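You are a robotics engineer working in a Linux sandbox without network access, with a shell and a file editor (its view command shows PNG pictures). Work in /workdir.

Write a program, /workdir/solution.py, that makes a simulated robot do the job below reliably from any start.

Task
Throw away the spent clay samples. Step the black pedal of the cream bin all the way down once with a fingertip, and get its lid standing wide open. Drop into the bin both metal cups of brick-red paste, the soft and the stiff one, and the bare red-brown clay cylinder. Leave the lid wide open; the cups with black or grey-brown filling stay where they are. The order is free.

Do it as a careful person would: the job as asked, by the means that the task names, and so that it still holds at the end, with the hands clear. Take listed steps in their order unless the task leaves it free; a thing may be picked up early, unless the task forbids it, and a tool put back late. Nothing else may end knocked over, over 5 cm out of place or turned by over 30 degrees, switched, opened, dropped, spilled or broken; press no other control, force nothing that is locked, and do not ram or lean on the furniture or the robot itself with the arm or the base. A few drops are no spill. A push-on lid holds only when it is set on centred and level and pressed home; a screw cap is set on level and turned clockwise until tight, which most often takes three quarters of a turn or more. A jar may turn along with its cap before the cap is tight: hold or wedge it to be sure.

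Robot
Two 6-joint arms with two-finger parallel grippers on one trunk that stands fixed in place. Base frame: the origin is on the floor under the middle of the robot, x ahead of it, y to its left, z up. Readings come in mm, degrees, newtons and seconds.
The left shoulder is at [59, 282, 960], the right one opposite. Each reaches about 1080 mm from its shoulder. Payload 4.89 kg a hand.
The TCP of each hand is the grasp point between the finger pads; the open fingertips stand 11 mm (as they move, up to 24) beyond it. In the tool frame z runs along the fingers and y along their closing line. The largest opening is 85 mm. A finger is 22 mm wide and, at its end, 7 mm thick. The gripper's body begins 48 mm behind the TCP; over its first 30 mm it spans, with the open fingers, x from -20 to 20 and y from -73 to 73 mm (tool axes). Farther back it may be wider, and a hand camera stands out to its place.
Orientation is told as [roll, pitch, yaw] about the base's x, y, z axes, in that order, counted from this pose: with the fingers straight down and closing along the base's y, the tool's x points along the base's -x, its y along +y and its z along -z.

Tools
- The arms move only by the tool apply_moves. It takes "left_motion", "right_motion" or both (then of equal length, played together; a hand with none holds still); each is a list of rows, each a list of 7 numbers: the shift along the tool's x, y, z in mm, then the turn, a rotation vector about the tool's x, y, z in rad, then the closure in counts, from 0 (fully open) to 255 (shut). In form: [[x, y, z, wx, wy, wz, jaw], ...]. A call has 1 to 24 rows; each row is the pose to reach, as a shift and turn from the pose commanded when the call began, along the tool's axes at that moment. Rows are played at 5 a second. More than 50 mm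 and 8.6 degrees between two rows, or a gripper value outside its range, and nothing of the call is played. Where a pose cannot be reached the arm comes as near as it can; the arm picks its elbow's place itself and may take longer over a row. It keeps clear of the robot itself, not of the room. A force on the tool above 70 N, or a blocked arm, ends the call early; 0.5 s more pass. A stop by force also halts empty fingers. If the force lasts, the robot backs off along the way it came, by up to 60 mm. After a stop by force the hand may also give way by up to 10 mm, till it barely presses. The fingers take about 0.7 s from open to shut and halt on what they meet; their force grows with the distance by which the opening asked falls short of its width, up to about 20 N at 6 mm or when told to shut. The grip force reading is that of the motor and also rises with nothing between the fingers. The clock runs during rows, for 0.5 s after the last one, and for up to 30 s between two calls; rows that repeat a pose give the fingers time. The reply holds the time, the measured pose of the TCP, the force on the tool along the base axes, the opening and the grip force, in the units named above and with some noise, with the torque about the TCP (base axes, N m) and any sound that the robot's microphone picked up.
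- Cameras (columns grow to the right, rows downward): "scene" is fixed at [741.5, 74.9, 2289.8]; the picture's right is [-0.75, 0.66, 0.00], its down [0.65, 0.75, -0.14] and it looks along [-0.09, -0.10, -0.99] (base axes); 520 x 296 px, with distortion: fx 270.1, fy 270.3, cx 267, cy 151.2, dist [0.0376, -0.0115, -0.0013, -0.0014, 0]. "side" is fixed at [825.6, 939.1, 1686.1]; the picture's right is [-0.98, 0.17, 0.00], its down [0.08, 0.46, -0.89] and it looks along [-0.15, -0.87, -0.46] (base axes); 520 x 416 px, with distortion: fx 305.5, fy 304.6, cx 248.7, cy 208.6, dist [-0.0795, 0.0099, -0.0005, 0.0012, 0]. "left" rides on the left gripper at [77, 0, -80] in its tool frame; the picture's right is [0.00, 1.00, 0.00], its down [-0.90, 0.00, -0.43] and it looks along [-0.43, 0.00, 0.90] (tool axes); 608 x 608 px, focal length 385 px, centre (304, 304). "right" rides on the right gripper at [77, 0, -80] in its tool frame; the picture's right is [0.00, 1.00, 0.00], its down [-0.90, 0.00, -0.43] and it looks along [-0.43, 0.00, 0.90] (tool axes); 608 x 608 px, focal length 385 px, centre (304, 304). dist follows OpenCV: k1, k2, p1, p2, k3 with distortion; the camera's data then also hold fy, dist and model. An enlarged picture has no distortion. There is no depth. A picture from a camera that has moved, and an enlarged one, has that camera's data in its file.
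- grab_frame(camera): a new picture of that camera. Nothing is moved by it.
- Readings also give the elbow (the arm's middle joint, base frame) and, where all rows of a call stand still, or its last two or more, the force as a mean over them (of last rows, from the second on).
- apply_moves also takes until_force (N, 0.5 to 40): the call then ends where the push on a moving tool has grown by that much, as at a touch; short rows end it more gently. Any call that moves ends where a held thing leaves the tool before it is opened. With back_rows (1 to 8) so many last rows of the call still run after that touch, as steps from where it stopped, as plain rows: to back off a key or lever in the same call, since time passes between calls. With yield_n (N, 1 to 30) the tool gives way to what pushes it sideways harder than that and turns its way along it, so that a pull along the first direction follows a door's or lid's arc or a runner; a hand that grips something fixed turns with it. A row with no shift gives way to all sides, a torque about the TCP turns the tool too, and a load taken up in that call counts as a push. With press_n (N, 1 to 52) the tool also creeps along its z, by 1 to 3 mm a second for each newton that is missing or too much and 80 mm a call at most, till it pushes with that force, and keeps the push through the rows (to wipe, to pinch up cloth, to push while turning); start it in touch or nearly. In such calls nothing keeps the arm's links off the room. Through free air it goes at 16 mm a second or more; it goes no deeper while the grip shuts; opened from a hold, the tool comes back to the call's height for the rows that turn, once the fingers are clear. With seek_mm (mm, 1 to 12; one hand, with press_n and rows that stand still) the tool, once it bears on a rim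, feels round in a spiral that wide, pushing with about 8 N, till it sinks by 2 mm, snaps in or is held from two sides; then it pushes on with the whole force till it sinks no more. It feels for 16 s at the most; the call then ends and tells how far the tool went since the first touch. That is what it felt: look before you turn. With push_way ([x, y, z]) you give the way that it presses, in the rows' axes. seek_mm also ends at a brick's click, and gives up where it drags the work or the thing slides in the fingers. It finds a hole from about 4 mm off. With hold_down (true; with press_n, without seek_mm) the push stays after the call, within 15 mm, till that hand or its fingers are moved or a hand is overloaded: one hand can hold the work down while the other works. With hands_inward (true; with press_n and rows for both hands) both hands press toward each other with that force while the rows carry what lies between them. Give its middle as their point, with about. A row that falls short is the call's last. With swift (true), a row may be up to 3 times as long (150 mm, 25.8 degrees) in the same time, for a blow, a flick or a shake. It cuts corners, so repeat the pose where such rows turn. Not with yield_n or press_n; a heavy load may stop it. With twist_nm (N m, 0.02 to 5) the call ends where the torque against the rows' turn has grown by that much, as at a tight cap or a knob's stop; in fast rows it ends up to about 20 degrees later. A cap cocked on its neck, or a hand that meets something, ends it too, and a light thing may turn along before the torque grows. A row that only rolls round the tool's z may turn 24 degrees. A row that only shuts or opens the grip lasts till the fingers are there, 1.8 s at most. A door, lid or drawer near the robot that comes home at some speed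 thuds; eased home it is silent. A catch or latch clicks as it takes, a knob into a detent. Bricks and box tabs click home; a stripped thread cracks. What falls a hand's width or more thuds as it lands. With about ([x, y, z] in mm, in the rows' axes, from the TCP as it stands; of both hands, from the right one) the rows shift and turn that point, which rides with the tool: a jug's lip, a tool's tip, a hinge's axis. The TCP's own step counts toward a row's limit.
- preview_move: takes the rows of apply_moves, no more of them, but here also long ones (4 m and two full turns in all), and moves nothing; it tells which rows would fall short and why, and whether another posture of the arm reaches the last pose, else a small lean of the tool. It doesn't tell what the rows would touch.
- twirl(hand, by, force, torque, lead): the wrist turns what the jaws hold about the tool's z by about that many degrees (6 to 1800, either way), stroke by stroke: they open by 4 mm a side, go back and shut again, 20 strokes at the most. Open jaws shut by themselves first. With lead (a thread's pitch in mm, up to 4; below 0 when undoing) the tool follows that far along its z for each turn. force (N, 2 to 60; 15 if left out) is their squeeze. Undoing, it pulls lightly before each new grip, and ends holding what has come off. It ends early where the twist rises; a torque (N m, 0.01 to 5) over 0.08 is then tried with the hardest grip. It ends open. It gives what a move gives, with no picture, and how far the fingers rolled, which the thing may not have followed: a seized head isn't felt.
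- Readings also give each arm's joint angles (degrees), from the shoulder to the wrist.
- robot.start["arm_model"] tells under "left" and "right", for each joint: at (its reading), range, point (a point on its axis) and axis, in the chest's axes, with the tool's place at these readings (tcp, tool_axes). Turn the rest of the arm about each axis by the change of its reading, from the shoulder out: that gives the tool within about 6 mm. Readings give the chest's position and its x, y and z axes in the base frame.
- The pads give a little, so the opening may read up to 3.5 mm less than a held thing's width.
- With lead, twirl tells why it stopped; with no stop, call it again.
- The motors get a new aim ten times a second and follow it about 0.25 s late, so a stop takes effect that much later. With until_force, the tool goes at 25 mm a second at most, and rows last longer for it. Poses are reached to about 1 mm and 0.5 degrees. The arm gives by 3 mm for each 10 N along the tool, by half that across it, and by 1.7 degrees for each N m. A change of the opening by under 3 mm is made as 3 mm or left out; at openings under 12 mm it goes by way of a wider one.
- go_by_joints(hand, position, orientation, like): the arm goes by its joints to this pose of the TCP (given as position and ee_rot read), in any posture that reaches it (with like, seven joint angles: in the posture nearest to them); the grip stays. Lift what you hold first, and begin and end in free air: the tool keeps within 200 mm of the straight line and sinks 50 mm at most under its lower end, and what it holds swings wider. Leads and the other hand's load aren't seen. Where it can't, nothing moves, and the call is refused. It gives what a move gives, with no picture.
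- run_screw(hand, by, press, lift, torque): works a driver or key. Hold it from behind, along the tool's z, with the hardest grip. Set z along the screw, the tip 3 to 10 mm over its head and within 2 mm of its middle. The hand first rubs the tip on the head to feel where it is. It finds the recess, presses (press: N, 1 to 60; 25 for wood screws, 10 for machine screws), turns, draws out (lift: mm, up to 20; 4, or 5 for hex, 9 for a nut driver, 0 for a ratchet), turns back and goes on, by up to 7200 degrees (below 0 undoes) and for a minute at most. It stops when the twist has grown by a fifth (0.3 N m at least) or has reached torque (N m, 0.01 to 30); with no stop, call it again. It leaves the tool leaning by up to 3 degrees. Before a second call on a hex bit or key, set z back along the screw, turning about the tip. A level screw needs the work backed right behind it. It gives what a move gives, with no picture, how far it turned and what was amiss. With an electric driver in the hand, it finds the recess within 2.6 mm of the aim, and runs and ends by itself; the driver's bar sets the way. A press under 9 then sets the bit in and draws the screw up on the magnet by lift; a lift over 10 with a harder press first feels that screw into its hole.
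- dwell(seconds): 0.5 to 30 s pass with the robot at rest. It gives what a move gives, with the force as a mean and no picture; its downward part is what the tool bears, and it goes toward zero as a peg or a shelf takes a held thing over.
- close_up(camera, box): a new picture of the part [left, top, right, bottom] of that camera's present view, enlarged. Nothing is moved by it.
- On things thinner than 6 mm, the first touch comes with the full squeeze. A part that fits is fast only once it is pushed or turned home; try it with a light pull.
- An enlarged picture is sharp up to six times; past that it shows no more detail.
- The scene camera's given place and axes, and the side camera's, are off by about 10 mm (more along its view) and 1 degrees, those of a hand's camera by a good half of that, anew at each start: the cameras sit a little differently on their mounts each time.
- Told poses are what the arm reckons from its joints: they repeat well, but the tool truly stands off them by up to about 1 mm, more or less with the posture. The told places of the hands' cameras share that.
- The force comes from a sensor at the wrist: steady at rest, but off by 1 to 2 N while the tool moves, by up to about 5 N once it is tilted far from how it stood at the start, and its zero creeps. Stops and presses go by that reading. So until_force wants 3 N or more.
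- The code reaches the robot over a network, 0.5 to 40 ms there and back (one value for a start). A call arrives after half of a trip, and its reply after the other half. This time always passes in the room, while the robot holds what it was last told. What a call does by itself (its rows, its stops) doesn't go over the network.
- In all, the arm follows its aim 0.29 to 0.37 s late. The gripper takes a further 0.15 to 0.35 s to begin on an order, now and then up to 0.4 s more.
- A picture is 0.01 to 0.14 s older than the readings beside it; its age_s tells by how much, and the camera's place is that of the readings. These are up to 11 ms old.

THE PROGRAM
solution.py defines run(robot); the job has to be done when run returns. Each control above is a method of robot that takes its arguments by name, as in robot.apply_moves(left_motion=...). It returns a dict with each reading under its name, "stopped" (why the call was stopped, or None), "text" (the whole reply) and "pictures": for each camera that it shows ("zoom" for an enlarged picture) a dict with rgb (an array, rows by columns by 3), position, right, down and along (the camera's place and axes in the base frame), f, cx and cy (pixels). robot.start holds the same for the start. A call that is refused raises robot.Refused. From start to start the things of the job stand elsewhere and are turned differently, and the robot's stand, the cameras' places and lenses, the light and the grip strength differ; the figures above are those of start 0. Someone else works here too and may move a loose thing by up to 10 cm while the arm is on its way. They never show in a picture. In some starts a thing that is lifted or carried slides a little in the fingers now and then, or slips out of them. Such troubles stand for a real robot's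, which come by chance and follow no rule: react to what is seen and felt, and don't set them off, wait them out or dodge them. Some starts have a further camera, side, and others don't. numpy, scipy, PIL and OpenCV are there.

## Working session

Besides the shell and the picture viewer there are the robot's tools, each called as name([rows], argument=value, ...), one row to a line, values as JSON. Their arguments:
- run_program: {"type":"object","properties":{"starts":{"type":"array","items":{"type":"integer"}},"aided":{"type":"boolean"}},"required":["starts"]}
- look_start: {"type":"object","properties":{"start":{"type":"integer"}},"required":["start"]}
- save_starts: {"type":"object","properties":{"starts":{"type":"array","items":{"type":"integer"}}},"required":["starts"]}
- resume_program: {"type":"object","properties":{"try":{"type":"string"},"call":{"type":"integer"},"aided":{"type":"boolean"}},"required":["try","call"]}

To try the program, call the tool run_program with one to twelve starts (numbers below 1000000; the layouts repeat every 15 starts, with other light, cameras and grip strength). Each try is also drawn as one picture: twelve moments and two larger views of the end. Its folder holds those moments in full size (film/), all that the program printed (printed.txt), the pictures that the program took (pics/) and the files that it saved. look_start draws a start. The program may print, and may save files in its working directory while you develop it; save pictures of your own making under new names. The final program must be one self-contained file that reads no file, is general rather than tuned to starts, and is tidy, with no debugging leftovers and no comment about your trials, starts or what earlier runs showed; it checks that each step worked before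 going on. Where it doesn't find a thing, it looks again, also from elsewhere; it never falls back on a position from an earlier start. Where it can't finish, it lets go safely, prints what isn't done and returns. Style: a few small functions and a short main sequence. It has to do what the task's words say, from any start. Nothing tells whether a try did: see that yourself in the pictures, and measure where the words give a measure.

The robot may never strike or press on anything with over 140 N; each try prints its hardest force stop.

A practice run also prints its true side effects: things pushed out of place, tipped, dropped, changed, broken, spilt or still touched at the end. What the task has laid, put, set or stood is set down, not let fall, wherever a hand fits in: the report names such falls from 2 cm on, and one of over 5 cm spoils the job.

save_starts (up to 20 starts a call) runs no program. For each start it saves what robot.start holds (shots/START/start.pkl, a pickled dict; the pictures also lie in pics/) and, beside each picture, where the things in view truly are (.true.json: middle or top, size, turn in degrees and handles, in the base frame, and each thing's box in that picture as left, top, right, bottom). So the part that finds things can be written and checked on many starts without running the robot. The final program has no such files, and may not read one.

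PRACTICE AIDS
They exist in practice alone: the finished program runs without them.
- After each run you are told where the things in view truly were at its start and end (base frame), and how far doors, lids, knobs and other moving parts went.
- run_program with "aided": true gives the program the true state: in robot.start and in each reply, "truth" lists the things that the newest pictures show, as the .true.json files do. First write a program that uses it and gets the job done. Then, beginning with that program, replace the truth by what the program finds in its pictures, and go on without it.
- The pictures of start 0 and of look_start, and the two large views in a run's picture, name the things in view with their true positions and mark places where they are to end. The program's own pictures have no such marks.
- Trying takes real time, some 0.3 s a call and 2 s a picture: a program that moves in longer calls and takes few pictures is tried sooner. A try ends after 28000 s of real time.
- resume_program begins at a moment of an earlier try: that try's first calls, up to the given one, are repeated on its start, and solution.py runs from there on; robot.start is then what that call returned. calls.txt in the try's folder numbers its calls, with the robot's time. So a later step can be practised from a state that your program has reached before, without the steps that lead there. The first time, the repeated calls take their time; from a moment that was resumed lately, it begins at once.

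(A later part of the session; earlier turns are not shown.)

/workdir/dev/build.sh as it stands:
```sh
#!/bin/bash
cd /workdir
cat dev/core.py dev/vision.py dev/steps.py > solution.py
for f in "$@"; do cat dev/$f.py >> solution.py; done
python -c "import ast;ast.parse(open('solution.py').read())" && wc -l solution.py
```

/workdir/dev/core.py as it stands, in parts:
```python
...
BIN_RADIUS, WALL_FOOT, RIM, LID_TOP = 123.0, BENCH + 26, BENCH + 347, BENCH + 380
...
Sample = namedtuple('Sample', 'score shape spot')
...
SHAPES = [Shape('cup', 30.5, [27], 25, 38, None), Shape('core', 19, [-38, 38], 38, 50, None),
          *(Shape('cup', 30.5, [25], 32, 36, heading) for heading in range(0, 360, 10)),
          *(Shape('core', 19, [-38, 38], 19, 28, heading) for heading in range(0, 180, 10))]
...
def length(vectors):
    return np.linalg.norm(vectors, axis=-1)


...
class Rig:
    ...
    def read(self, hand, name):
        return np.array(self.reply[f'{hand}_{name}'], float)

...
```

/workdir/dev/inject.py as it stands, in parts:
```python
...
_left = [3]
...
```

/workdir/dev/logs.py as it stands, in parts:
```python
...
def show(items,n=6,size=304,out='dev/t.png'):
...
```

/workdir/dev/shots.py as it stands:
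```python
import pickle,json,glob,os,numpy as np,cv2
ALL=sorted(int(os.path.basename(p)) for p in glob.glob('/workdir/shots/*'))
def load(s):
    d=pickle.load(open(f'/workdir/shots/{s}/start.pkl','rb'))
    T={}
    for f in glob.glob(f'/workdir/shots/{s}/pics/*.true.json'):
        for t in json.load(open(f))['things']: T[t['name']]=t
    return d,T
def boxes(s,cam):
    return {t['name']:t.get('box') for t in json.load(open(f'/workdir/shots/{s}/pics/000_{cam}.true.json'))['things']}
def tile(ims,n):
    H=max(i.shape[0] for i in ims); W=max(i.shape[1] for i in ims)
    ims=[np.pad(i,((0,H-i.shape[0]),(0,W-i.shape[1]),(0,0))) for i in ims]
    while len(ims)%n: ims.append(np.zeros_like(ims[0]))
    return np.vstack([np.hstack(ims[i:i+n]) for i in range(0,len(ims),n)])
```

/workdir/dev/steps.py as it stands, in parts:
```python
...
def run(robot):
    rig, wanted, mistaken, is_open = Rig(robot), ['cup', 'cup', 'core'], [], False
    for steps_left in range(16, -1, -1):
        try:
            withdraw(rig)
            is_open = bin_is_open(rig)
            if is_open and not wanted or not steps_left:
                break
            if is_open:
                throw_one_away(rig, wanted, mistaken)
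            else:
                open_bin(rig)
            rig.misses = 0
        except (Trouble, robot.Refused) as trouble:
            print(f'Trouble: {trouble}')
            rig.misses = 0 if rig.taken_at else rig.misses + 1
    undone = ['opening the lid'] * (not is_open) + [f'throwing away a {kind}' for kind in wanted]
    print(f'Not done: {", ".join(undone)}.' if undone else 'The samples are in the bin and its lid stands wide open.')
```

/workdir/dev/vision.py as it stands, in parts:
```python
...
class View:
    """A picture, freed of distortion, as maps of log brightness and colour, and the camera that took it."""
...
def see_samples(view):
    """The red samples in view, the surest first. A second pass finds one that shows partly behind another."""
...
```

```bash
cd /workdir; for s in 0 2 3 4 9 12; do echo == $s; grep "INJECT\|TRUTH\|^take\|plan_route.*1283" runs/017_start$s/trace.txt | uniq | cut -c1-200 | head -22; done
```

```text
== 0
TRUTH [('stiff paste cup', [715, -37, 895]), ('stiff clay core', [686, 435, 908]), ('soft paste cup', [897, 109, 899])]
take (, left, core, P[684.3 435.  920. ] h14 t20) -> None  [0.0s]
plan_route (, left, P[ 729.9 -248.7 1283. ] h-38 t55) -> (P[ 727.2 -133.7 1292.8] h-38 t55, P[ 729.9 -248.7 1283. ] h-38 t55)  [0.6s]
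TRUTH [('stiff paste cup', [715, -37, 895]), ('stiff clay core', [670, -204, 913]), ('soft paste cup', [897, 109, 899])]
take (, left, cup, P[712.  -35.4 908. ] h-26 t20) -> None  [0.0s]
plan_route (, left, P[ 729.9 -248.7 1283. ] h-38 t55) -> (P[ 713.7  -76.2 1314.2] h-31 t33, P[ 729.9 -248.7 1283. ] h-38 t55)  [0.5s]
INJECT drop, now at [713.1, -77.7, 1313.4] [-1.0, -32.7, -29.8]
TRUTH [('stiff paste cup', [804, 321, 902]), ('stiff clay core', [670, -204, 913]), ('soft paste cup', [897, 109, 899])]
take (, left, cup, P[897.7 108.8 908. ] h-12 t20) -> None  [0.0s]
plan_route (, left, P[ 729.9 -248.7 1283. ] h-38 t55) -> (P[ 756.5  -89.7 1293.2] h-38 t55, P[ 729.9 -248.7 1283. ] h-38 t55)  [0.4s]
INJECT drop, now at [855.7, 60.3, 1107.4] [-1.7, -28.5, -17.2]
TRUTH [('stiff paste cup', [804, 321, 902]), ('stiff clay core', [670, -204, 913]), ('soft paste cup', [920, 108, 899])]
take (, left, cup, P[920.5 108.3 908. ] h-11 t20) -> None  [0.0s]
plan_route (, left, P[ 729.9 -248.7 1283. ] h-38 t55) -> (P[ 745.1 -118.6 1308.7] h-34 t50, P[ 729.9 -248.7 1283. ] h-38 t55)  [0.4s]
INJECT drop, now at [826.6, -3.0, 1176.4] [-2.5, -34.8, -21.3]
TRUTH [('stiff paste cup', [804, 321, 902]), ('stiff clay core', [670, -204, 913]), ('soft paste cup', [906, 79, 899])]
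take (, left, cup, P[906.8  78.9 908. ] h-13 t20) -> None  [0.0s]
plan_route (, left, P[ 729.9 -248.7 1283. ] h-38 t55) -> (P[ 768.2  -41.3 1288.4] h-27 t38, P[ 729.9 -248.7 1283. ] h-38 t55)  [0.4s]
TRUTH [('stiff paste cup', [804, 321, 902]), ('stiff clay core', [667, -210, 913]), ('soft paste cup', [774, -302, 919])]
== 2
TRUTH [('stiff paste cup', [778, 270, 895]), ('stiff clay core', [829, 513, 908]), ('soft paste cup', [1047, 240, 899])]
take (, left, cup, P[773.9 270.6 908. ] h-1 t20) -> None  [0.0s]
plan_route (, left, P[ 794.1  -32.3 1283. ] h-22 t35) -> (P[ 588.6   75.5 1154.8] h-9 t26, P[ 696.8 -137.5 1302.6] h-22 t35, P[ 794.1  -32.3 1283. ] h-22 t35)  [0.5s]
INJECT drop, now at [665.1, 161.9, 1106.6] [-0.4, -23.3, -4.9]
TRUTH [('stiff paste cup', [764, 208, 895]), ('stiff clay core', [829, 513, 908]), ('soft paste cup', [1047, 240, 899])]
take (, left, cup, P[760.1 208.2 908. ] h-6 t20) -> None  [0.0s]
plan_route (, left, P[ 794.1  -32.3 1283. ] h-22 t35) -> (P[ 648.7   37.4 1155.6] h-18 t32, P[ 630.1  -37.3 1314.5] h-22 t35, P[ 794.1  -32.3 1283. ] h-22 t35)  [0.5s]
INJECT drop, now at [649.7, 37.0, 1155.6] [-0.5, -31.6, -17.9]
TRUTH []
take (, left, core, P[827.2 513.1 920. ] h17 t20) -> None  [0.0s]
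plan_route (, left, P[ 794.1  -32.3 1283. ] h-22 t35) -> (P[ 626.2   69.1 1158.4] h-5 t28, P[ 664.8  -64.6 1332.6] h-22 t35, P[ 794.1  -32.3 1283. ] h-22 t35)  [2.2s]
TRUTH []
take (, left, cup, P[1047.3  240.6  908. ] h-2 t35) -> None  [0.0s]
plan_route (, left, P[ 794.1  -32.3 1283. ] h-22 t35) -> (P[ 630.7  133.2 1125.2] h-12 t35, P[ 634.5  -92.7 1328.7] h-22 t35, P[ 794.1  -32.3 1283. ] h-22 t35)  [0.8s]
INJECT drop, now at [631.0, 132.9, 1124.7] [0.1, -35.2, -11.7]
TRUTH []
TRUTH [('stiff clay core', [810, -39, 932]), ('soft paste cup', [581, -40, 32])]
== 3
TRUTH [('stiff paste cup', [269, 695, 895]), ('stiff clay core', [398, 735, 908]), ('soft paste cup', [543, 765, 899])]
take (, left, core, P[398.  735.3 920. ] h53 t20) -> None  [0.0s]
plan_route (, left, P[ 644.9  316.4 1283. ] h3 t35) -> (P[ 584.7  443.6 1285.9] h12 t32, P[ 644.9  316.4 1283. ] h3 t35)  [0.5s]
TRUTH [('stiff paste cup', [269, 695, 895]), ('stiff clay core', [662, 318, 932]), ('soft paste cup', [543, 765, 899])]
take (, left, cup, P[268.4 693.5 908. ] h63 t0) -> None  [0.0s]
plan_route (, left, P[ 644.9  316.4 1283. ] h3 t35) -> (P[ 503.1  546.  1172.1] h28 t20, P[ 530.5  442.  1301.1] h14 t29, P[ 644.9  316.4 1283. ] h3 t35)  [0.6s]
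INJECT drop, now at [343.9, 645.9, 1088.7] [-2.6, -6.0, 53.3]
TRUTH [('stiff paste cup', [271, 715, 895]), ('stiff clay core', [662, 318, 932]), ('soft paste cup', [543, 765, 899])]
take (, left, cup, P[269.8 713.7 908. ] h64 t0) -> None  [0.0s]
plan_route (, left, P[ 644.9  316.4 1283. ] h3 t35) -> (P[ 468.2  568.4 1274.3] h32 t18, P[ 644.9  316.4 1283. ] h3 t35)  [0.3s]
INJECT drop, now at [307.8, 685.4, 1090.2] [-1.1, -2.9, 59.0]
TRUTH [('stiff paste cup', [289, 719, 895]), ('stiff clay core', [662, 318, 932]), ('soft paste cup', [543, 765, 899])]
take (, left, cup, P[288.2 718.2 908. ] h62 t5) -> None  [0.0s]
plan_route (, left, P[ 644.9  316.4 1283. ] h3 t35) -> (P[ 507.5  573.  1298.7] h31 t20, P[ 644.9  316.4 1283. ] h3 t35)  [0.4s]
INJECT drop, now at [323.8, 691.5, 1089.2] [-1.0, -7.3, 57.6]
TRUTH [('stiff paste cup', [272, 729, 895]), ('stiff clay core', [662, 318, 932]), ('soft paste cup', [543, 765, 899])]
take (, left, cup, P[271.1 727.8 908. ] h65 t5) -> None  [0.0s]
plan_route (, left, P[ 644.9  316.4 1283. ] h3 t35) -> (P[ 519.5  551.5 1289. ] h28 t23, P[ 644.9  316.4 1283. ] h3 t35)  [0.4s]
TRUTH [('stiff paste cup', [651, 317, 995]), ('stiff clay core', [660, 318, 932]), ('soft paste cup', [543, 765, 899])]
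take (, left, cup, P[543.8 765.9 908. ] h45 t20) -> None  [0.0s]
plan_route (, left, P[ 644.9  316.4 1283. ] h3 t35) -> (P[ 574.4  450.  1299.4] h4 t35, P[ 644.9  316.4 1283. ] h3 t35)  [0.5s]
== 4
TRUTH [('stiff paste cup', [641, 159, 895]), ('stiff clay core', [701, 464, 908]), ('soft paste cup', [923, 99, 899])]
INJECT drop, now at [629.0, 160.1, 1046.2] [0.0, -20.3, -12.3]
take (, left, cup, P[639.1 158.2 908. ] h-12 t20) RAISED Trouble('injected slip')
TRUTH [('stiff paste cup', [633, 151, 895]), ('stiff clay core', [701, 464, 908]), ('soft paste cup', [923, 99, 899])]
take (, left, cup, P[631.7 151.  908. ] h-13 t20) RAISED Trouble('stopped in row 8 (left hand): the held thing left the tool; the commanded pose is now the measured one')
TRUTH [('stiff paste cup', [636, 135, 895]), ('stiff clay core', [701, 464, 908]), ('soft paste cup', [923, 99, 899])]
take (, left, cup, P[633.9 134.9 908. ] h-14 t20) -> None  [0.0s]
plan_route (, left, P[ 685.8 -157.7 1283. ] h-35 t35) -> (P[ 671.5   -0.5 1288.7] h-26 t28, P[ 685.8 -157.7 1283. ] h-35 t35)  [0.5s]
INJECT drop, now at [671.5, -1.5, 1287.6] [-0.7, -27.8, -25.1]
TRUTH [('stiff paste cup', [716, 9, 895]), ('stiff clay core', [701, 464, 908]), ('soft paste cup', [923, 99, 899])]
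take (, left, core, P[701.7 463.4 920. ] h16 t20) -> None  [0.0s]
plan_route (, left, P[ 685.8 -157.7 1283. ] h-35 t35) -> (P[ 702.   -33.9 1298.9] h-29 t33, P[ 685.8 -157.7 1283. ] h-35 t35)  [0.6s]
TRUTH [('stiff paste cup', [716, 9, 895]), ('stiff clay core', [706, -168, 932]), ('soft paste cup', [923, 99, 899])]
take (, left, cup, P[715.6   9.5 908. ] h-83 t30) -> None  [0.0s]
plan_route (, left, P[ 685.8 -157.7 1283. ] h-35 t35) -> (P[ 640.6   59.8 1186.7] h-83 t30, P[ 651.9  -50.3 1349.7] h-37 t35, P[ 685.8 -157.7 1283. ] h-35 t35)  [0.7s]
INJECT drop, now at [639.9, 59.9, 1185.8] [0.1, -29.6, -82.5]
TRUTH [('stiff paste cup', [630, 15, 895]), ('stiff clay core', [706, -168, 932]), ('soft paste cup', [923, 99, 899])]
take (, left, cup, P[628.1  15.1 908. ] h-35 t20) -> None  [0.0s]
plan_route (, left, P[ 685.8 -157.7 1283. ] h-35 t35) -> (P[ 574.5   48.1 1175.1] h-35 t25, P[ 631.4   -9.5 1287.8] h-35 t20, P[ 685.8 -157.7 1283. ] h-35 t35)  [0.6s]
TRUTH [('stiff paste cup', [623, -112, 919]), ('stiff clay core', [706, -166, 932]), ('soft paste cup', [923, 99, 899])]
take (, left, cup, P[925.1  97.7 908. ] h-12 t20) -> None  [0.0s]
plan_route (, left, P[ 685.8 -157.7 1283. ] h-35 t35) -> (P[ 740.6   32.4 1243.9] h-26 t29, P[ 710.1  -88.9 1341.9] h-35 t35, P[ 685.8 -157.7 1283. ] h-35 t35)  [1.1s]
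== 9
TRUTH [('stiff paste cup', [654, 35, 895]), ('stiff clay core', [623, 127, 908]), ('soft paste cup', [926, 86, 899])]
take (, left, core, P[623.5 126.6 920. ] h-25 t20) -> None  [0.0s]
plan_route (, left, P[ 695.4 -148.8 1283. ] h-33 t35) -> (P[ 533.6   -9.2 1160.4] h-29 t27, P[ 592.2 -140.2 1308.6] h-33 t35, P[ 695.4 -148.8 1283. ] h-33 t35)  [0.9s]
TRUTH [('stiff paste cup', [654, 35, 895]), ('stiff clay core', [710, -158, 932]), ('soft paste cup', [926, 86, 899])]
take (, right, cup, P[649.1  34.3 908. ] h-2 t30) -> None  [0.0s]
plan_route (, right, P[ 739.9 -153.5 1283. ] h11 t35) -> (P[ 570.7    3.5 1134.7] h3 t32, P[ 578.3  -92.3 1295.5] h11 t35, P[ 739.9 -153.5 1283. ] h11 t35)  [0.9s]
INJECT drop, now at [576.8, -80.5, 1277.7] [0.0, -34.8, 9.8]
TRUTH [('stiff paste cup', [548, 328, 32]), ('stiff clay core', [710, -158, 932]), ('soft paste cup', [926, 86, 899])]
take (, left, cup, P[928.   84.9 908. ] h-13 t20) -> None  [0.0s]
plan_route (, left, P[ 695.4 -148.8 1283. ] h-33 t35) -> (P[ 645.7   98.2 1148.7] h-26 t30, P[ 460.2 -139.1 1309.7] h-33 t35, P[ 695.4 -148.8 1283. ] h-33 t35)  [1.2s]
INJECT drop, now at [829.5, 91.4, 1078.0] [-0.1, -23.4, -17.2]
TRUTH [('stiff paste cup', [548, 328, 32]), ('stiff clay core', [710, -158, 932]), ('soft paste cup', [908, 81, 899])]
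take (, left, cup, P[910.4  80.  908. ] h-13 t20) -> None  [0.0s]
plan_route (, left, P[ 695.4 -148.8 1283. ] h-33 t35) -> (P[ 567.2   95.  1117.4] h-33 t35, P[ 542.  -149.4 1309.4] h-31 t34, P[ 695.4 -148.8 1283. ] h-33 t35)  [1.1s]
INJECT drop, now at [715.3, 89.5, 1085.0] [-0.8, -28.5, -23.6]
TRUTH [('stiff paste cup', [548, 328, 32]), ('stiff clay core', [710, -158, 932]), ('soft paste cup', [836, 108, 904])]
take (, left, cup, P[827.6 108.2 908. ] h-13 t20) -> None  [0.0s]
plan_route (, left, P[ 695.4 -148.8 1283. ] h-33 t35) -> (P[ 595.7   20.4 1128.2] h-27 t30, P[ 550.3 -126.2 1313.9] h-33 t35, P[ 695.4 -148.8 1283. ] h-33 t35)  [0.8s]
TRUTH [('stiff paste cup', [548, 328, 32]), ('stiff clay core', [683, -115, 913]), ('soft paste cup', [721, -193, 926])]
== 12
TRUTH [('stiff paste cup', [688, 209, 895]), ('stiff clay core', [715, 427, 908]), ('soft paste cup', [933, 231, 899])]
take (, left, cup, P[685.  208.1 908. ] h-7 t20) -> None  [0.0s]
plan_route (, left, P[ 694.9  -38.3 1283. ] h-27 t35) -> (P[ 643.3  129.7 1288.9] h-17 t28, P[ 694.9  -38.3 1283. ] h-27 t35)  [0.4s]
INJECT drop, now at [644.1, 129.0, 1288.6] [-0.8, -27.4, -16.7]
TRUTH [('stiff paste cup', [615, 159, 895]), ('stiff clay core', [715, 427, 908]), ('soft paste cup', [933, 231, 899])]
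take (, left, cup, P[612.5 159.3 908. ] h-13 t20) -> None  [0.0s]
plan_route (, left, P[ 694.9  -38.3 1283. ] h-27 t35) -> (P[ 622.4  127.2 1274.7] h-19 t26, P[ 663.1   51.2 1283.7] h-24 t32, P[ 694.9  -38.3 1283. ] h-27 t35)  [0.7s]
INJECT drop, now at [611.0, 145.8, 1144.2] [-0.1, -22.3, -14.7]
TRUTH [('stiff paste cup', [613, 190, 895]), ('stiff clay core', [715, 427, 908]), ('soft paste cup', [933, 231, 899])]
take (, left, cup, P[610.8 188.9 908. ] h-10 t10) -> None  [0.0s]
plan_route (, left, P[ 694.9  -38.3 1283. ] h-27 t35) -> (P[ 607.5  139.5 1295.1] h-27 t35, P[ 694.9  -38.3 1283. ] h-27 t35)  [0.5s]
INJECT drop, now at [606.2, 151.3, 1233.8] [-0.7, -28.7, -22.0]
TRUTH [('stiff paste cup', [604, 181, 895]), ('stiff clay core', [715, 427, 908]), ('soft paste cup', [933, 231, 899])]
take (, left, cup, P[601.3 180.9 908. ] h-11 t20) -> None  [0.0s]
plan_route (, left, P[ 694.9  -38.3 1283. ] h-27 t35) -> (P[ 632.   145.9 1263.1] h-20 t28, P[ 662.7  107.7 1278.4] h-25 t34, P[ 694.9  -38.3 1283. ] h-27 t35)  [1.0s]
TRUTH [('stiff paste cup', [753, -52, 919]), ('stiff clay core', [715, 427, 908]), ('soft paste cup', [933, 231, 899])]
take (, left, core, P[716.  426.5 920. ] h12 t20) -> None  [0.0s]
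plan_route (, left, P[ 694.9  -38.3 1283. ] h-27 t35) -> (P[ 694.2  169.4 1279.3] h-15 t30, P[ 694.9  -38.3 1283. ] h-27 t35)  [0.6s]
TRUTH [('stiff paste cup', [760, -53, 919]), ('stiff clay core', [604, -33, 932]), ('soft paste cup', [933, 231, 899])]
take (, left, cup, P[933.3 229.8 908. ] h-3 t20) -> None  [0.0s]
plan_route (, left, P[ 694.9  -38.3 1283. ] h-27 t35) -> (P[ 756.7  147.2 1266.7] h-18 t29, P[ 686.    15.6 1294.3] h-27 t35, P[ 694.9  -38.3 1283. ] h-27 t35)  [0.8s]
```

View /workdir/runs/017_start0/film.png

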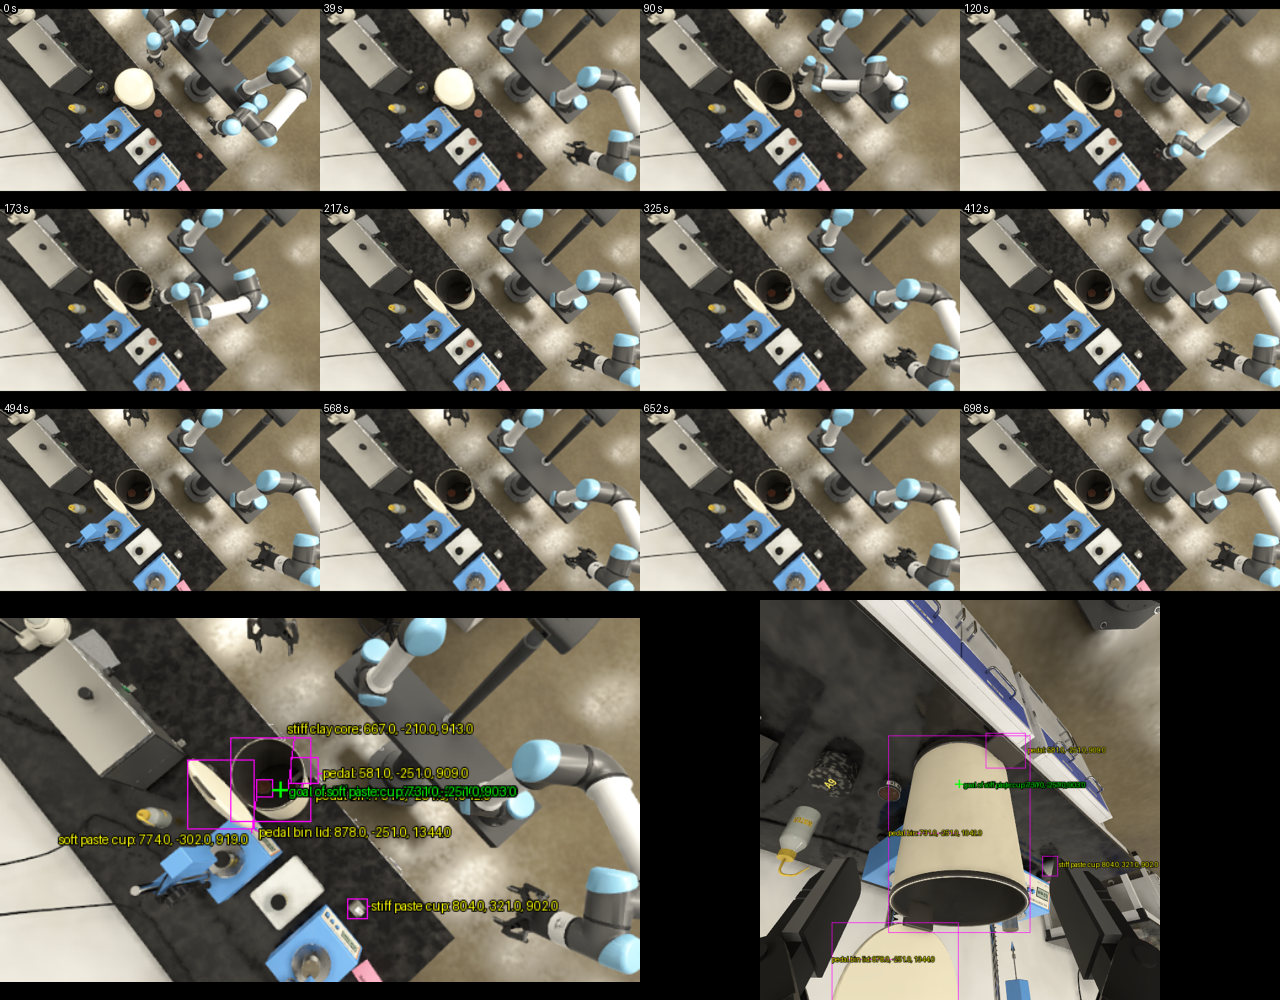

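```bash
cd /workdir; for s in 0 2 9; do echo == $s; grep "^see_samples" runs/017_start$s/trace.txt | sed 's/see_samples () -> //; s/ *\[[0-9.]*s\]$//' | tail -75 | grep -o "c[a-z0-9]*:[0-9.]*@\[[^]]*\]" | python -c "
import sys,re,collections
d=collections.defaultdict(list)
for l in sys.stdin:
    m=re.match(r'(\w+):([\d.]+)@\[(.*)\]',l); p=[float(x) for x in m.group(3).split()]
    d[(m.group(1),round(p[0]/40)*40,round(p[1]/40)*40)].append(float(m.group(2)))
for k,v in d.items(): print(k,len(v),max(v))
"; done; ls runs/017_start0/pics | tail -30 | tr '\n' ' '; cat dev/logs.py
```

```text
== 0
('cup', 760, -320) 6 0.56
('core', 680, -240) 6 0.52
== 2
('core', 800, -80) 6 0.54
== 9
('core', 720, -120) 2 0.41
397_right.json 397_right.png 400_right.json 400_right.png 401_scene.json 401_scene.png 402_side.json 402_side.png 403_left.json 403_left.png 405_left.json 405_left.png 407_left.json 407_left.png 409_left.json 409_left.png 412_left.json 412_left.png 413_right.json 413_right.png 415_right.json 415_right.png 417_right.json 417_right.png 419_right.json 419_right.png 422_right.json 422_right.png 426_right.json 426_right.png import sys; sys.path.insert(0,'/workdir/dev')
from shots import *
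def logs(pat='runs/*'):
    for d in sorted(glob.glob('/workdir/'+pat)):
        if os.path.exists(d+'/log.pkl'):
            yield os.path.basename(d),pickle.load(open(d+'/log.pkl','rb'))
def show(items,n=6,size=304,out='dev/t.png'):
    ims=[]
    for tag,im in items:
        if im.ndim==2: im=np.repeat(im[...,None],3,2)
        if im.dtype!=np.uint8: im=np.clip(im*255,0,255).astype(np.uint8)
        im=im[:,:,::-1]; k=min(size/im.shape[1],size/im.shape[0]); im=cv2.resize(im,None,fx=k,fy=k,interpolation=cv2.INTER_AREA)
        cv2.putText(im,tag,(3,14),0,.45,(0,255,255),1); ims.append(im)
    cv2.imwrite('/workdir/'+out,tile(ims,n))
```

```bash
cd /workdir; cat > /tmp/tin.py <<'EOF'
import sys,json; sys.path.insert(0,'dev')
from logs import *
exec(open('dev/core.py').read()+open('dev/vision.py').read())
def pic(p):
    j=json.load(open(p+'.json')); j['rgb']=cv2.imread(p+'.png')[:,:,::-1]; j['position']=np.array(j['position']); return j
print(json.load(open('runs/017_start0/pics/426_right.json')))
show([(n,pic('runs/017_start0/pics/'+n)['rgb']) for n in ('426_right','415_right')],2,608)
EOF
python /tmp/tin.py
```

```text
{'position': [395.9, -570.3, 1381.4], 'right': [-0.6954, 0.7186, 0.0002], 'down': [0.4841, 0.4683, 0.7392], 'along': [0.5311, 0.5141, -0.6735], 'f': 384.6, 'cx': 304.0, 'cy': 304.0, 'age_s': 0.04}
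```

View /workdir/dev/t.png

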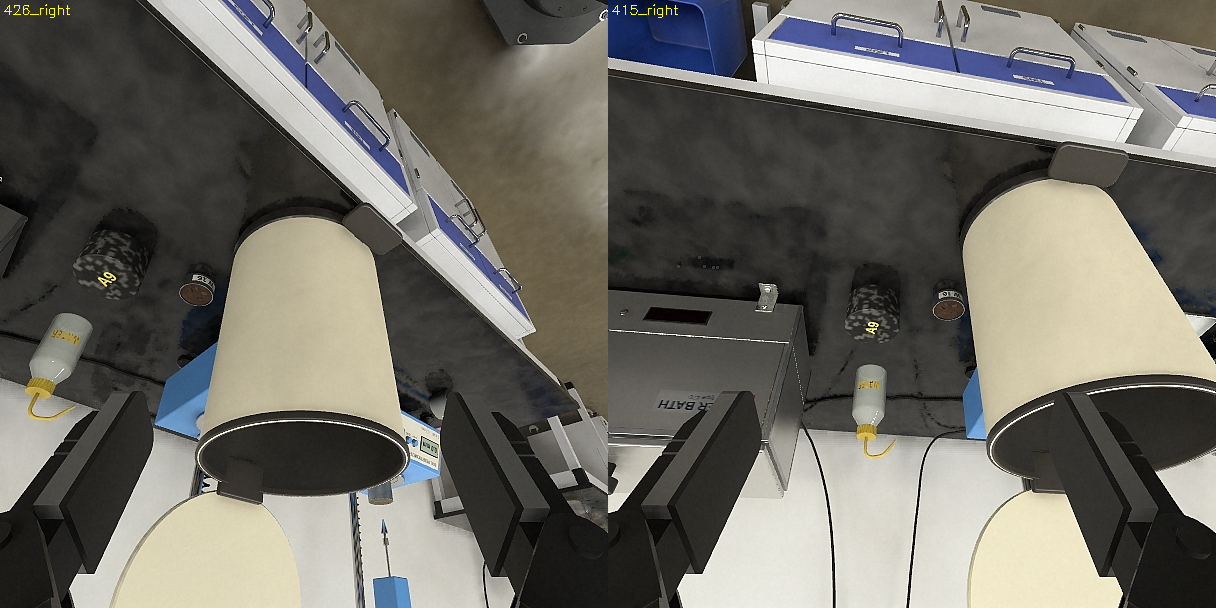

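```bash
cd /workdir; cat > /tmp/tin.py <<'EOF'
import sys,json; sys.path.insert(0,'dev')
from logs import *
exec(open('dev/core.py').read()+open('dev/vision.py').read())
np.set_printoptions(precision=0,suppress=True)
def pic(p):
    j=json.load(open(p+'.json')); j['rgb']=cv2.imread(p+'.png')[:,:,::-1]; j['position']=np.array(j['position']); return j
runs=sorted(glob.glob('runs/01[456]_*'))[int(sys.argv[1])::2]
for d in runs:
    s=int(d.split('start')[1]); T=load(s%15)[1]
    real=np.array([T[n]['centre'][:2] for n in ('stiff clay core','stiff paste cup','soft paste cup')]); b=np.array(T['pedal bin']['centre'][:2])
    out=[]
    P=sorted(glob.glob(d+'/pics/*_right.png'))
    for p in P[:7]+P[-1:]+sorted(glob.glob(d+'/pics/*_left.png'))[:4]:
        v=View(pic(p[:-4]))
        for f in see_samples(v):
            if length(real-f.spot[:2]).min()>60 and length(b-f.spot[:2])>BIN_RADIUS: out.append((os.path.basename(p)[:-4],f.shape.kind,round(float(f.score),2),f.spot[:2].round().tolist()))
    print(s,out,flush=True)
EOF
export OMP_NUM_THREADS=1; python /tmp/tin.py 0 > /tmp/a.txt & python /tmp/tin.py 1 > /tmp/b.txt; wait; cat /tmp/a.txt /tmp/b.txt | cut -c1-400
```

```text
200 []
202 [('006_right', 'cup', 0.47, [813.0, 528.0])]
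204 []
206 []
208 []
211 [('006_right', 'cup', 0.55, [872.0, 455.0])]
18 []
210 []
213 []
213 []
216 []
218 []
221 []
223 []
226 []
201 []
203 []
205 []
207 []
209 []
214 [('129_right', 'cup', 0.38, [883.0, -324.0])]
204 []
212 []
219 [('140_right', 'cup', 0.38, [886.0, -354.0])]
215 []
217 []
220 []
222 []
224 []
228 []
```

```bash
cd /workdir; python - <<'EOF'
s=open('dev/steps.py').read()
def rep(a,b):
    global s
    assert s.count(a)==1,(a,s.count(a)); s=s.replace(a,b)
rep("for steps_left in range(16, -1, -1):","for steps_left in range(20, -1, -1):")
rep("if is_open and not wanted or not steps_left:","if (is_open and not wanted) or not steps_left or rig.misses > 6:")
open('dev/steps.py','w').write(s)
EOF
cat > dev/inject2.py <<'EOF'


_n = dict(pedal=0, drop=0, choose=0)
_find, _drop, _choose = find_pedal, drop_into_bin, choose_sample
def find_pedal(rig):
    _find(rig); _n['pedal'] += 1
    if _n['pedal'] == 1: rig.room.bin = rig.room.bin + [50, -50]
def drop_into_bin(rig, hand):
    _n['drop'] += 1
    if _n['drop'] == 1: rig.room.bin = rig.room.bin + [-45, 55]
    _drop(rig, hand)
def choose_sample(rig, count, mistaken):
    rig.fixed_cameras = []; _n['choose'] += 1
    if _n['choose'] == 1:
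        for b, tin in (((684, -158), (883, -324)), ((740, -154), (886, -354))):
            if length(rig.room.bin - b) < 12: return 'right', Sample(0.45, SHAPES[0], np.array([*tin, 895.0]))
    return _choose(rig, count, mistaken)
EOF
dev/build.sh trace inject2
```

```text
860 solution.py
```

run_program(starts=[214,219,2,3], aided=true)

```text
start 214: the program ran to its end; ended at 310 s after 139 calls; force stops 0; side effects: none; picture: runs/018_start214/film.png
truly, at the start (base frame, mm): pedal middle [535.0, -178.0, 909.0], turned to -0.0 degrees (shut 0.0, open 6.0); pedal bin lid middle [683.0, -158.0, 1233.0], turned to -0.0 degrees (shut 0.0, open 94.0); stiff paste cup middle [641.0, 159.0, 895.0], turned 146.0 degrees; pedal bin middle [684.0, -158.0, 1042.0], turned -82.0 degrees; stiff clay core middle [701.0, 464.0, 908.0], turned -68.0 degrees; soft paste cup middle [923.0, 99.0, 899.0], turned -148.0 degrees
truly, at the end (base frame, mm): pedal middle [536.0, -179.0, 909.0], turned to -0.0 degrees (shut 0.0, open 6.0); pedal bin lid middle [831.0, -138.0, 1344.0], turned to 94.0 degrees (shut 0.0, open 94.0); stiff paste cup middle [712.0, -224.0, 919.0], turned 164.0 degrees; pedal bin middle [684.0, -158.0, 1042.0], turned -82.0 degrees; stiff clay core middle [701.0, -171.0, 932.0], turned -98.0 degrees; soft paste cup middle [651.0, -158.0, 926.0], turned -92.0 degrees
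truly, parts that move: pedal turns from 0 (shut) to 6 (open) degrees: -0 at the start, -0 to 6.5 on the way, -0 at the end; pedal bin lid turns from 0 (shut) to 94 (open) degrees: -0 at the start, -0 to 94 on the way, 94 at the end; bath cabinet left drawer slides from 0 (shut) to 360 (open) mm: 0 at the start, 0 to 0 on the way, 0 at the end; sealant penetrometer head slides from 0 (shut) to 88 (open) mm: 0 at the start, 0 to 0 on the way, 0 at the end; sealant penetrometer cone slides from 0 (shut) to 35 (open) mm: 0 at the start, 0 to 0 on the way, 0 at the end; sealant penetrometer clamp knob turns from 0 (shut) to 90 (open) degrees: 0 at the start, 0 to 0 on the way, 0 at the end; sealant penetrometer power switch turns from -7 (shut) to 7 (open) degrees: 7 at the start, 7 to 7 on the way, 7 at the end; sealant penetrometer zero button slides from 0 (shut) to 4 (open) mm: -0 at the start, -0 to -0 on the way, -0 at the end
Trouble: the bin has been moved
Trouble: no sample stands where one seemed to be
Trouble: stopped in row 7 (left hand): the held thing left the tool; the commanded pose is now the measured one
The samples are in the bin and its lid stands wide open.

start 219: the program ran to its end; ended at 347 s after 159 calls; force stops 0; side effects: none; picture: runs/018_start219/film.png
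truly, at the start (base frame, mm): pedal middle [744.0, -304.0, 909.0], turned to -0.0 degrees (shut 0.0, open 6.0); pedal bin lid middle [740.0, -155.0, 1233.0], turned to -0.0 degrees (shut 0.0, open 94.0); stiff paste cup middle [654.0, 35.0, 895.0], turned 124.0 degrees; pedal bin middle [740.0, -154.0, 1042.0], turned 2.0 degrees; stiff clay core middle [623.0, 127.0, 908.0], turned 141.0 degrees; soft paste cup middle [926.0, 86.0, 899.0], turned 176.0 degrees
truly, at the end (base frame, mm): pedal middle [733.0, -298.0, 909.0], turned to -0.0 degrees (shut 0.0, open 6.0); pedal bin lid middle [744.0, 0.0, 1344.0], turned to 94.0 degrees (shut 0.0, open 94.0); stiff paste cup middle [774.0, -75.0, 919.0], turned 157.0 degrees; pedal bin middle [738.0, -148.0, 1042.0], turned -2.0 degrees; stiff clay core middle [725.0, -236.0, 913.0], turned -97.0 degrees; soft paste cup middle [746.0, -186.0, 919.0], turned 167.0 degrees
truly, parts that move: pedal turns from 0 (shut) to 6 (open) degrees: -0 at the start, -0 to 6.5 on the way, -0 at the end; pedal bin lid turns from 0 (shut) to 94 (open) degrees: -0 at the start, -0 to 94 on the way, 94 at the end; sealant penetrometer power switch turns from -7 (shut) to 7 (open) degrees: 7 at the start, 7 to 7 on the way, 7 at the end; sealant penetrometer zero button slides from 0 (shut) to 4 (open) mm: -0 at the start, -0 to -0 on the way, -0 at the end; sealant penetrometer cone slides from 0 (shut) to 35 (open) mm: 0 at the start, 0 to 0 on the way, 0 at the end; sealant penetrometer start button slides from 0 (shut) to 4 (open) mm: -0 at the start, -0 to -0 on the way, -0 at the end; bath cabinet left drawer slides from 0 (shut) to 360 (open) mm: 0 at the start, 0 to 0 on the way, 0 at the end; bath cabinet right drawer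 slides from 0 (shut) to 360 (open) mm: 0 at the start, 0 to 0 on the way, 0 at the end
Trouble: the bin has been moved
Trouble: no sample stands where one seemed to be
Trouble: stopped in row 6 (left hand): the held thing left the tool; the commanded pose is now the measured one
The samples are in the bin and its lid stands wide open.

start 2: the program ran to its end; ended at 411 s after 186 calls; force stops 0; side effects: none; picture: runs/018_start2/film.png
truly, at the start (base frame, mm): pedal middle [875.0, -177.0, 909.0], turned to -0.0 degrees (shut 0.0, open 6.0); pedal bin lid middle [840.0, -32.0, 1233.0], turned to -0.0 degrees (shut 0.0, open 94.0); stiff paste cup middle [778.0, 270.0, 895.0], turned -48.0 degrees; pedal bin middle [840.0, -31.0, 1042.0], turned 13.0 degrees; stiff clay core middle [829.0, 513.0, 908.0], turned 46.0 degrees; soft paste cup middle [1047.0, 240.0, 899.0], turned 165.0 degrees
truly, at the end (base frame, mm): pedal middle [842.0, -145.0, 909.0], turned to -0.0 degrees (shut 0.0, open 6.0); pedal bin lid middle [869.0, 151.0, 1344.0], turned to 94.0 degrees (shut 0.0, open 94.0); stiff paste cup middle [873.0, -78.0, 925.0], turned 16.0 degrees; pedal bin middle [856.0, 4.0, 1042.0], turned -5.0 degrees; stiff clay core middle [788.0, 27.0, 913.0], turned 56.0 degrees; soft paste cup middle [926.0, -24.0, 919.0], turned 22.0 degrees
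truly, parts that move: pedal turns from 0 (shut) to 6 (open) degrees: -0 at the start, -0 to 6.5 on the way, -0 at the end; pedal bin lid turns from 0 (shut) to 94 (open) degrees: -0 at the start, -0 to 94 on the way, 94 at the end; sealant penetrometer power switch turns from -7 (shut) to 7 (open) degrees: 7 at the start, 7 to 7 on the way, 7 at the end; sealant penetrometer zero button slides from 0 (shut) to 4 (open) mm: -0 at the start, -0 to -0 on the way, -0 at the end; sealant penetrometer start button slides from 0 (shut) to 4 (open) mm: -0 at the start, -0 to -0 on the way, -0 at the end; sealant penetrometer cone slides from 0 (shut) to 35 (open) mm: 0 at the start, 0 to 0 on the way, 0 at the end; bath cabinet left drawer slides from 0 (shut) to 360 (open) mm: 0 at the start, 0 to 0 on the way, 0 at the end; bath cabinet right drawer slides from 0 (shut) to 360 (open) mm: 0 at the start, 0 to 0 on the way, 0 at the end
Trouble: the right arm does not get to its goal
The samples are in the bin and its lid stands wide open.

start 3: the program ran to its end; ended at 281 s after 137 calls; force stops 0; side effects: none; picture: runs/018_start3/film.png
truly, at the start (base frame, mm): pedal middle [546.0, 201.0, 909.0], turned to -0.0 degrees (shut 0.0, open 6.0); pedal bin lid middle [643.0, 314.0, 1233.0], turned to -0.0 degrees (shut 0.0, open 94.0); stiff paste cup middle [269.0, 695.0, 895.0], turned -64.0 degrees; pedal bin middle [644.0, 315.0, 1042.0], turned -41.0 degrees; stiff clay core middle [398.0, 735.0, 908.0], turned -74.0 degrees; soft paste cup middle [543.0, 765.0, 899.0], turned 78.0 degrees
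truly, at the end (base frame, mm): pedal middle [543.0, 255.0, 909.0], turned to -0.0 degrees (shut 0.0, open 6.0); pedal bin lid middle [787.0, 426.0, 1344.0], turned to 94.0 degrees (shut 0.0, open 94.0); stiff paste cup middle [639.0, 391.0, 926.0], turned -160.0 degrees; pedal bin middle [666.0, 341.0, 1042.0], turned -55.0 degrees; stiff clay core middle [618.0, 331.0, 913.0], turned -79.0 degrees; soft paste cup middle [747.0, 335.0, 926.0], turned 96.0 degrees; sealant penetrometer head middle [831.0, 687.0, 1334.0], slid to 0.0 (shut 0.0, open 88.0); sealant penetrometer cone middle [817.0, 668.0, 1181.0], slid to 0.0 (shut 0.0, open 35.0)
truly, parts that move: pedal turns from 0 (shut) to 6 (open) degrees: -0 at the start, -0 to 6.5 on the way, -0 at the end; pedal bin lid turns from 0 (shut) to 94 (open) degrees: -0 at the start, -0 to 94 on the way, 94 at the end; sealant penetrometer head slides from 0 (shut) to 88 (open) mm: 0 at the start, 0 to 0 on the way, 0 at the end; sealant penetrometer cone slides from 0 (shut) to 35 (open) mm: 0 at the start, 0 to 0 on the way, 0 at the end; sealant penetrometer start button slides from 0 (shut) to 4 (open) mm: -0 at the start, -0 to -0 on the way, -0 at the end; sealant penetrometer zero button slides from 0 (shut) to 4 (open) mm: -0 at the start, -0 to -0 on the way, -0 at the end; sealant penetrometer power switch turns from -7 (shut) to 7 (open) degrees: 7 at the start, 7 to 7 on the way, 7 at the end; bath cabinet left drawer slides from 0 (shut) to 360 (open) mm: 0 at the start, 0 to 0 on the way, 0 at the end
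Trouble: the bin has been moved
The samples are in the bin and its lid stands wide open.
```

```bash
cd /workdir; for s in 2 3; do echo == $s; grep "fit_wall\|fit_pedal\|RAISED\|plan_step\|plan_route" runs/018_start$s/trace.txt | cut -c1-190 | head -42; done; for s in 214 219; do grep -A12 "plan_grasp (, right, cup:0.45" runs/018_start$s/trace.txt | grep "see_samples\|plan_grasp" | head -3 | cut -c1-200; done
```

```text
== 2
plan_route (, right, P[ 470. -500. 1337.] h52 t22) -> (P[ 470. -500. 1337.] h52 t22)  [0.0s]
plan_route (, left, P[ 470.  500. 1337.] h-55 t22) -> (P[ 470.  500. 1337.] h-55 t22)  [0.0s]
fit_wall (, [840. -30.]) -> (0.75, [849.8  -18.03])  [0.1s]
plan_route (, right, P[ 570.9 -112.9 1109.2] h19 t32) -> (P[ 570.9 -112.9 1109.2] h19 t32)  [0.0s]
fit_wall (, [849.8  -18.03]) -> (0.90, [843.69 -29.17])  [0.1s]
fit_pedal (, [843.69 -29.17]) -> (0.00, -242.33)  [0.0s]
plan_route (, right, P[ 470. -500. 1337.] h52 t22) -> (P[ 470. -500. 1337.] h52 t22)  [0.0s]
plan_route (, left, P[ 570.5   81.1 1109.2] h-22 t32) -> (P[ 570.5   81.1 1109.2] h-22 t32)  [0.0s]
fit_wall (, [843.69 -29.17]) -> (0.91, [836.28 -30.22])  [0.1s]
fit_pedal (, [836.28 -30.22]) -> (0.00, 77.23)  [0.0s]
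plan_route (, left, P[ 470.  500. 1337.] h-55 t22) -> (P[ 470.  500. 1337.] h-55 t22)  [0.0s]
plan_route (, right, P[ 679.9 -279.9 1109.2] h58 t32) -> (P[ 679.9 -279.9 1109.2] h58 t32)  [0.0s]
fit_wall (, [836.28 -30.22]) -> (0.74, [842.54 -26.74])  [0.1s]
fit_pedal (, [842.54 -26.74]) -> (0.86, -76.50)  [0.0s]
plan_route (, right, P[ 470. -500. 1337.] h45 t22) -> (P[ 470. -500. 1337.] h45 t22)  [0.0s]
plan_step () -> (0.90, right, P[ 929.3 -235.1  940. ] h88 t35)  [0.6s]
plan_route (, right, P[ 938.6 -274.  1070. ] h88 t35) -> (P[ 938.6 -274.  1070. ] h88 t35)  [0.0s]
plan_route (, right, P[ 470. -500. 1337.] h45 t22) -> (P[ 470. -500. 1337.] h45 t22)  [0.0s]
plan_route (, right, P[ 470. -500. 1337.] h52 t22) -> (P[ 470. -500. 1337.] h52 t22)  [0.0s]
fit_wall (, [840. -30.]) -> (0.78, [845.86 -23.58])  [0.1s]
plan_route (, right, P[ 566.3 -116.6 1109.2] h18 t32) -> (P[ 566.3 -116.6 1109.2] h18 t32)  [0.0s]
fit_wall (, [845.86 -23.58]) -> (0.92, [843.63 -29.14])  [0.1s]
fit_pedal (, [843.63 -29.14]) -> (0.00, -242.11)  [0.0s]
plan_route (, right, P[ 470. -500. 1337.] h52 t22) -> (P[ 470. -500. 1337.] h52 t22)  [0.0s]
plan_route (, left, P[ 570.5   81.1 1109.2] h-22 t33) -> (P[ 570.5   81.1 1109.2] h-22 t33)  [0.0s]
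fit_wall (, [843.63 -29.14]) -> (0.90, [836.24 -30.59])  [0.1s]
fit_pedal (, [836.24 -30.59]) -> (0.00, 77.01)  [0.0s]
plan_route (, left, P[ 470.  500. 1337.] h-55 t22) -> (P[ 470.  500. 1337.] h-55 t22)  [0.0s]
plan_route (, right, P[ 679.7 -280.1 1109.2] h58 t32) -> (P[ 679.7 -280.1 1109.2] h58 t32)  [0.0s]
fit_wall (, [836.24 -30.59]) -> (0.75, [842.67 -26.56])  [0.1s]
fit_pedal (, [842.67 -26.56]) -> (0.86, -77.53)  [0.0s]
plan_route (, right, P[ 470. -500. 1337.] h52 t22) -> (P[ 470. -500. 1337.] h52 t22)  [0.0s]
plan_step () -> (7.15, right, P[ 877.8 -185.5  940. ] h102 t35)  [0.6s]
plan_route (, right, P[ 886.4 -224.5 1070. ] h102 t35) -> (P[ 886.4 -224.5 1070. ] h102 t35)  [0.0s]
fit_wall (, [842.67 -26.56], 120) -> (0.64, [839.74 -27.82])  [0.1s]
fit_pedal (, [839.74 -27.82]) -> (0.95, -75.08)  [0.0s]
plan_route (, right, P[ 881.5 -185.1  965. ] h102 t35) -> (P[ 881.5 -185.1  965. ] h102 t35)  [0.0s]
fit_wall (, [839.74 -27.82], 8) -> (0.52, [838.93 -28.95])  [0.1s]
fit_pedal (, [838.93 -28.95]) -> (0.95, -76.55)  [0.0s]
plan_route (, left, P[ 723.4  -44.5 1379.1] h28 t65) -> (P[ 666.3  -30.8 1383.7] h16 t60, P[ 723.4  -44.5 1379.1] h28 t65)  [0.5s]
plan_route (, left, P[ 470.  500. 1337.] h-55 t22) -> (P[ 602.1  101.4 1383. ] h-8 t47, P[ 470.  500. 1337.] h-55 t22)  [0.5s]
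plan_route (, right, P[ 470. -500. 1337.] h52 t22) -> (P[ 470. -500. 1337.] h52 t22)  [0.0s]
== 3
plan_route (, right, P[ 470. -500. 1337.] h78 t22) -> (P[ 470. -500. 1337.] h78 t22)  [0.0s]
plan_route (, left, P[ 470.  500. 1337.] h-40 t22) -> (P[ 421.1  339.9 1267.7] h-0 t0, P[ 470.  500. 1337.] h-40 t22)  [0.5s]
fit_wall (, [650. 350.]) -> (0.81, [639.05 310.12])  [0.1s]
plan_route (, left, P[ 470.  500. 1337.] h-48 t22) -> (P[ 470.  500. 1337.] h-48 t22)  [0.0s]
plan_route (, right, P[ 434.    98.6 1109.2] h46 t33) -> (P[ 434.    98.6 1109.2] h46 t33)  [0.0s]
fit_wall (, [639.05 310.12]) -> (0.67, [644.68 315.8 ])  [0.1s]
fit_pedal (, [644.68 315.8 ]) -> (0.92, -128.93)  [0.0s]
plan_route (, right, P[ 470. -500. 1337.] h78 t22) -> (P[ 470. -500. 1337.] h78 t22)  [0.0s]
plan_route (, left, P[ 351.8  284.5 1109.2] h6 t32) -> (P[ 520.7  290.1 1306.9] h-26 t26, P[ 468.6  306.1 1298.5] h6 t32, P[ 351.8  284.5 1109.2] h6 t32)  [1.7s]
fit_wall (, [644.68 315.8 ]) -> (0.77, [646.44 314.56])  [0.1s]
fit_pedal (, [646.44 314.56]) -> (0.94, -130.52)  [0.0s]
plan_route (, right, P[ 470. -500. 1337.] h74 t22) -> (P[ 470. -500. 1337.] h74 t22)  [0.0s]
plan_route (, left, P[ 470.  500. 1337.] h-46 t22) -> (P[ 502.8  305.6 1226.6] h-2 t31, P[ 543.4  406.7 1300. ] h-46 t22, P[ 470.  500. 1337.] h-46 t22)  [1.1s]
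plan_step () -> (18.85, right, P[590.7 140.8 940. ] h49 t35)  [0.6s]
plan_route (, right, P[ 564.7  110.4 1070. ] h49 t35) -> (P[ 564.7  110.4 1070. ] h49 t35)  [0.0s]
fit_wall (, [696.44 264.56], 120) -> (0.65, [666.11 341.23])  [0.1s]
fit_pedal (, [666.11 341.23]) -> (0.89, -146.61)  [0.0s]
plan_route (, left, P[ 470.  500. 1337.] h-39 t22) -> (P[ 470.  500. 1337.] h-39 t22)  [0.0s]
plan_route (, right, P[ 470. -500. 1337.] h77 t22) -> (P[ 470. -500. 1337.] h77 t22)  [0.0s]
plan_route (, left, P[ 470.  500. 1337.] h-31 t22) -> (P[ 470.  500. 1337.] h-31 t22)  [0.0s]
fit_wall (, [670. 380.]) -> (0.79, [665.11 336.24])  [0.1s]
plan_route (, left, P[ 470.  500. 1337.] h-40 t22) -> (P[ 470.  500. 1337.] h-40 t22)  [0.0s]
plan_route (, right, P[ 463.5  121.4 1109.2] h47 t32) -> (P[ 463.5  121.4 1109.2] h47 t32)  [0.0s]
fit_wall (, [665.11 336.24]) -> (0.72, [666.97 342.32])  [0.1s]
fit_pedal (, [666.97 342.32]) -> (0.89, -146.49)  [0.0s]
plan_route (, right, P[ 470. -500. 1337.] h77 t22) -> (P[ 470. -500. 1337.] h77 t22)  [0.0s]
plan_step () -> (20.66, right, P[531.3 252.5 940. ] h34 t35)  [0.6s]
plan_route (, right, P[ 497.9  230.4 1070. ] h34 t35) -> (P[ 497.9  230.4 1070. ] h34 t35)  [0.0s]
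fit_wall (, [666.97 342.32], 120) -> (0.78, [667.08 341.96])  [0.1s]
fit_pedal (, [667.08 341.96]) -> (0.95, -144.53)  [0.0s]
plan_route (, right, P[534.4 247.7 965. ] h34 t35) -> (P[534.4 247.7 965. ] h34 t35)  [0.0s]
fit_wall (, [667.08 341.96], 8) -> (0.51, [667.17 342.84])  [0.1s]
fit_pedal (, [667.17 342.84]) -> (0.78, -145.35)  [0.0s]
plan_route (, left, P[ 652.1  332.4 1403.2] h35 t80) -> (P[ 599.3  377.5 1382.5] h-17 t39, P[ 652.1  332.4 1403.2] h35 t80)  [0.4s]
plan_route (, left, P[ 470.  500. 1337.] h-39 t22) -> (P[ 530.3  464.1 1361.2] h-39 t22, P[ 470.  500. 1337.] h-39 t22)  [0.4s]
plan_route (, right, P[ 470. -500. 1337.] h77 t22) -> (P[ 470. -500. 1337.] h77 t22)  [0.0s]
fit_wall (, [667.17 342.84]) -> (0.72, [664.78 337.62])  [0.1s]
plan_route (, left, P[ 470.  500. 1337.] h-4 t22) -> (P[ 470.  500. 1337.] h-4 t22)  [0.0s]
plan_route (, left, P[ 535.6  755.  1046.2] h45 t20) -> (P[ 535.6  755.  1046.2] h45 t20)  [0.0s]
plan_route (, left, P[ 622.2  397.8 1283. ] h12 t35) -> (P[ 604.5  515.1 1335.5] h15 t33, P[ 622.2  397.8 1283. ] h12 t35)  [0.5s]
fit_wall (, [622.17 397.84]) -> (0.70, [665.18 338.78])  [0.1s]
plan_route (, left, P[ 665.2  338.8 1283. ] h5 t35) -> (P[ 665.2  338.8 1283. ] h5 t35)  [0.0s]
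plan_grasp (, right, cup:0.45@[ 883. -324.  895.]) -> (18.47, P[ 883. -324.  908.] h27 t25)  [0.1s]
see_samples () -> ()  [0.1s]
plan_grasp (, right, cup:0.45@[ 886. -354.  895.]) -> (19.60, P[ 886. -354.  908.] h5 t20)  [0.1s]
see_samples () -> ()  [0.1s]
```

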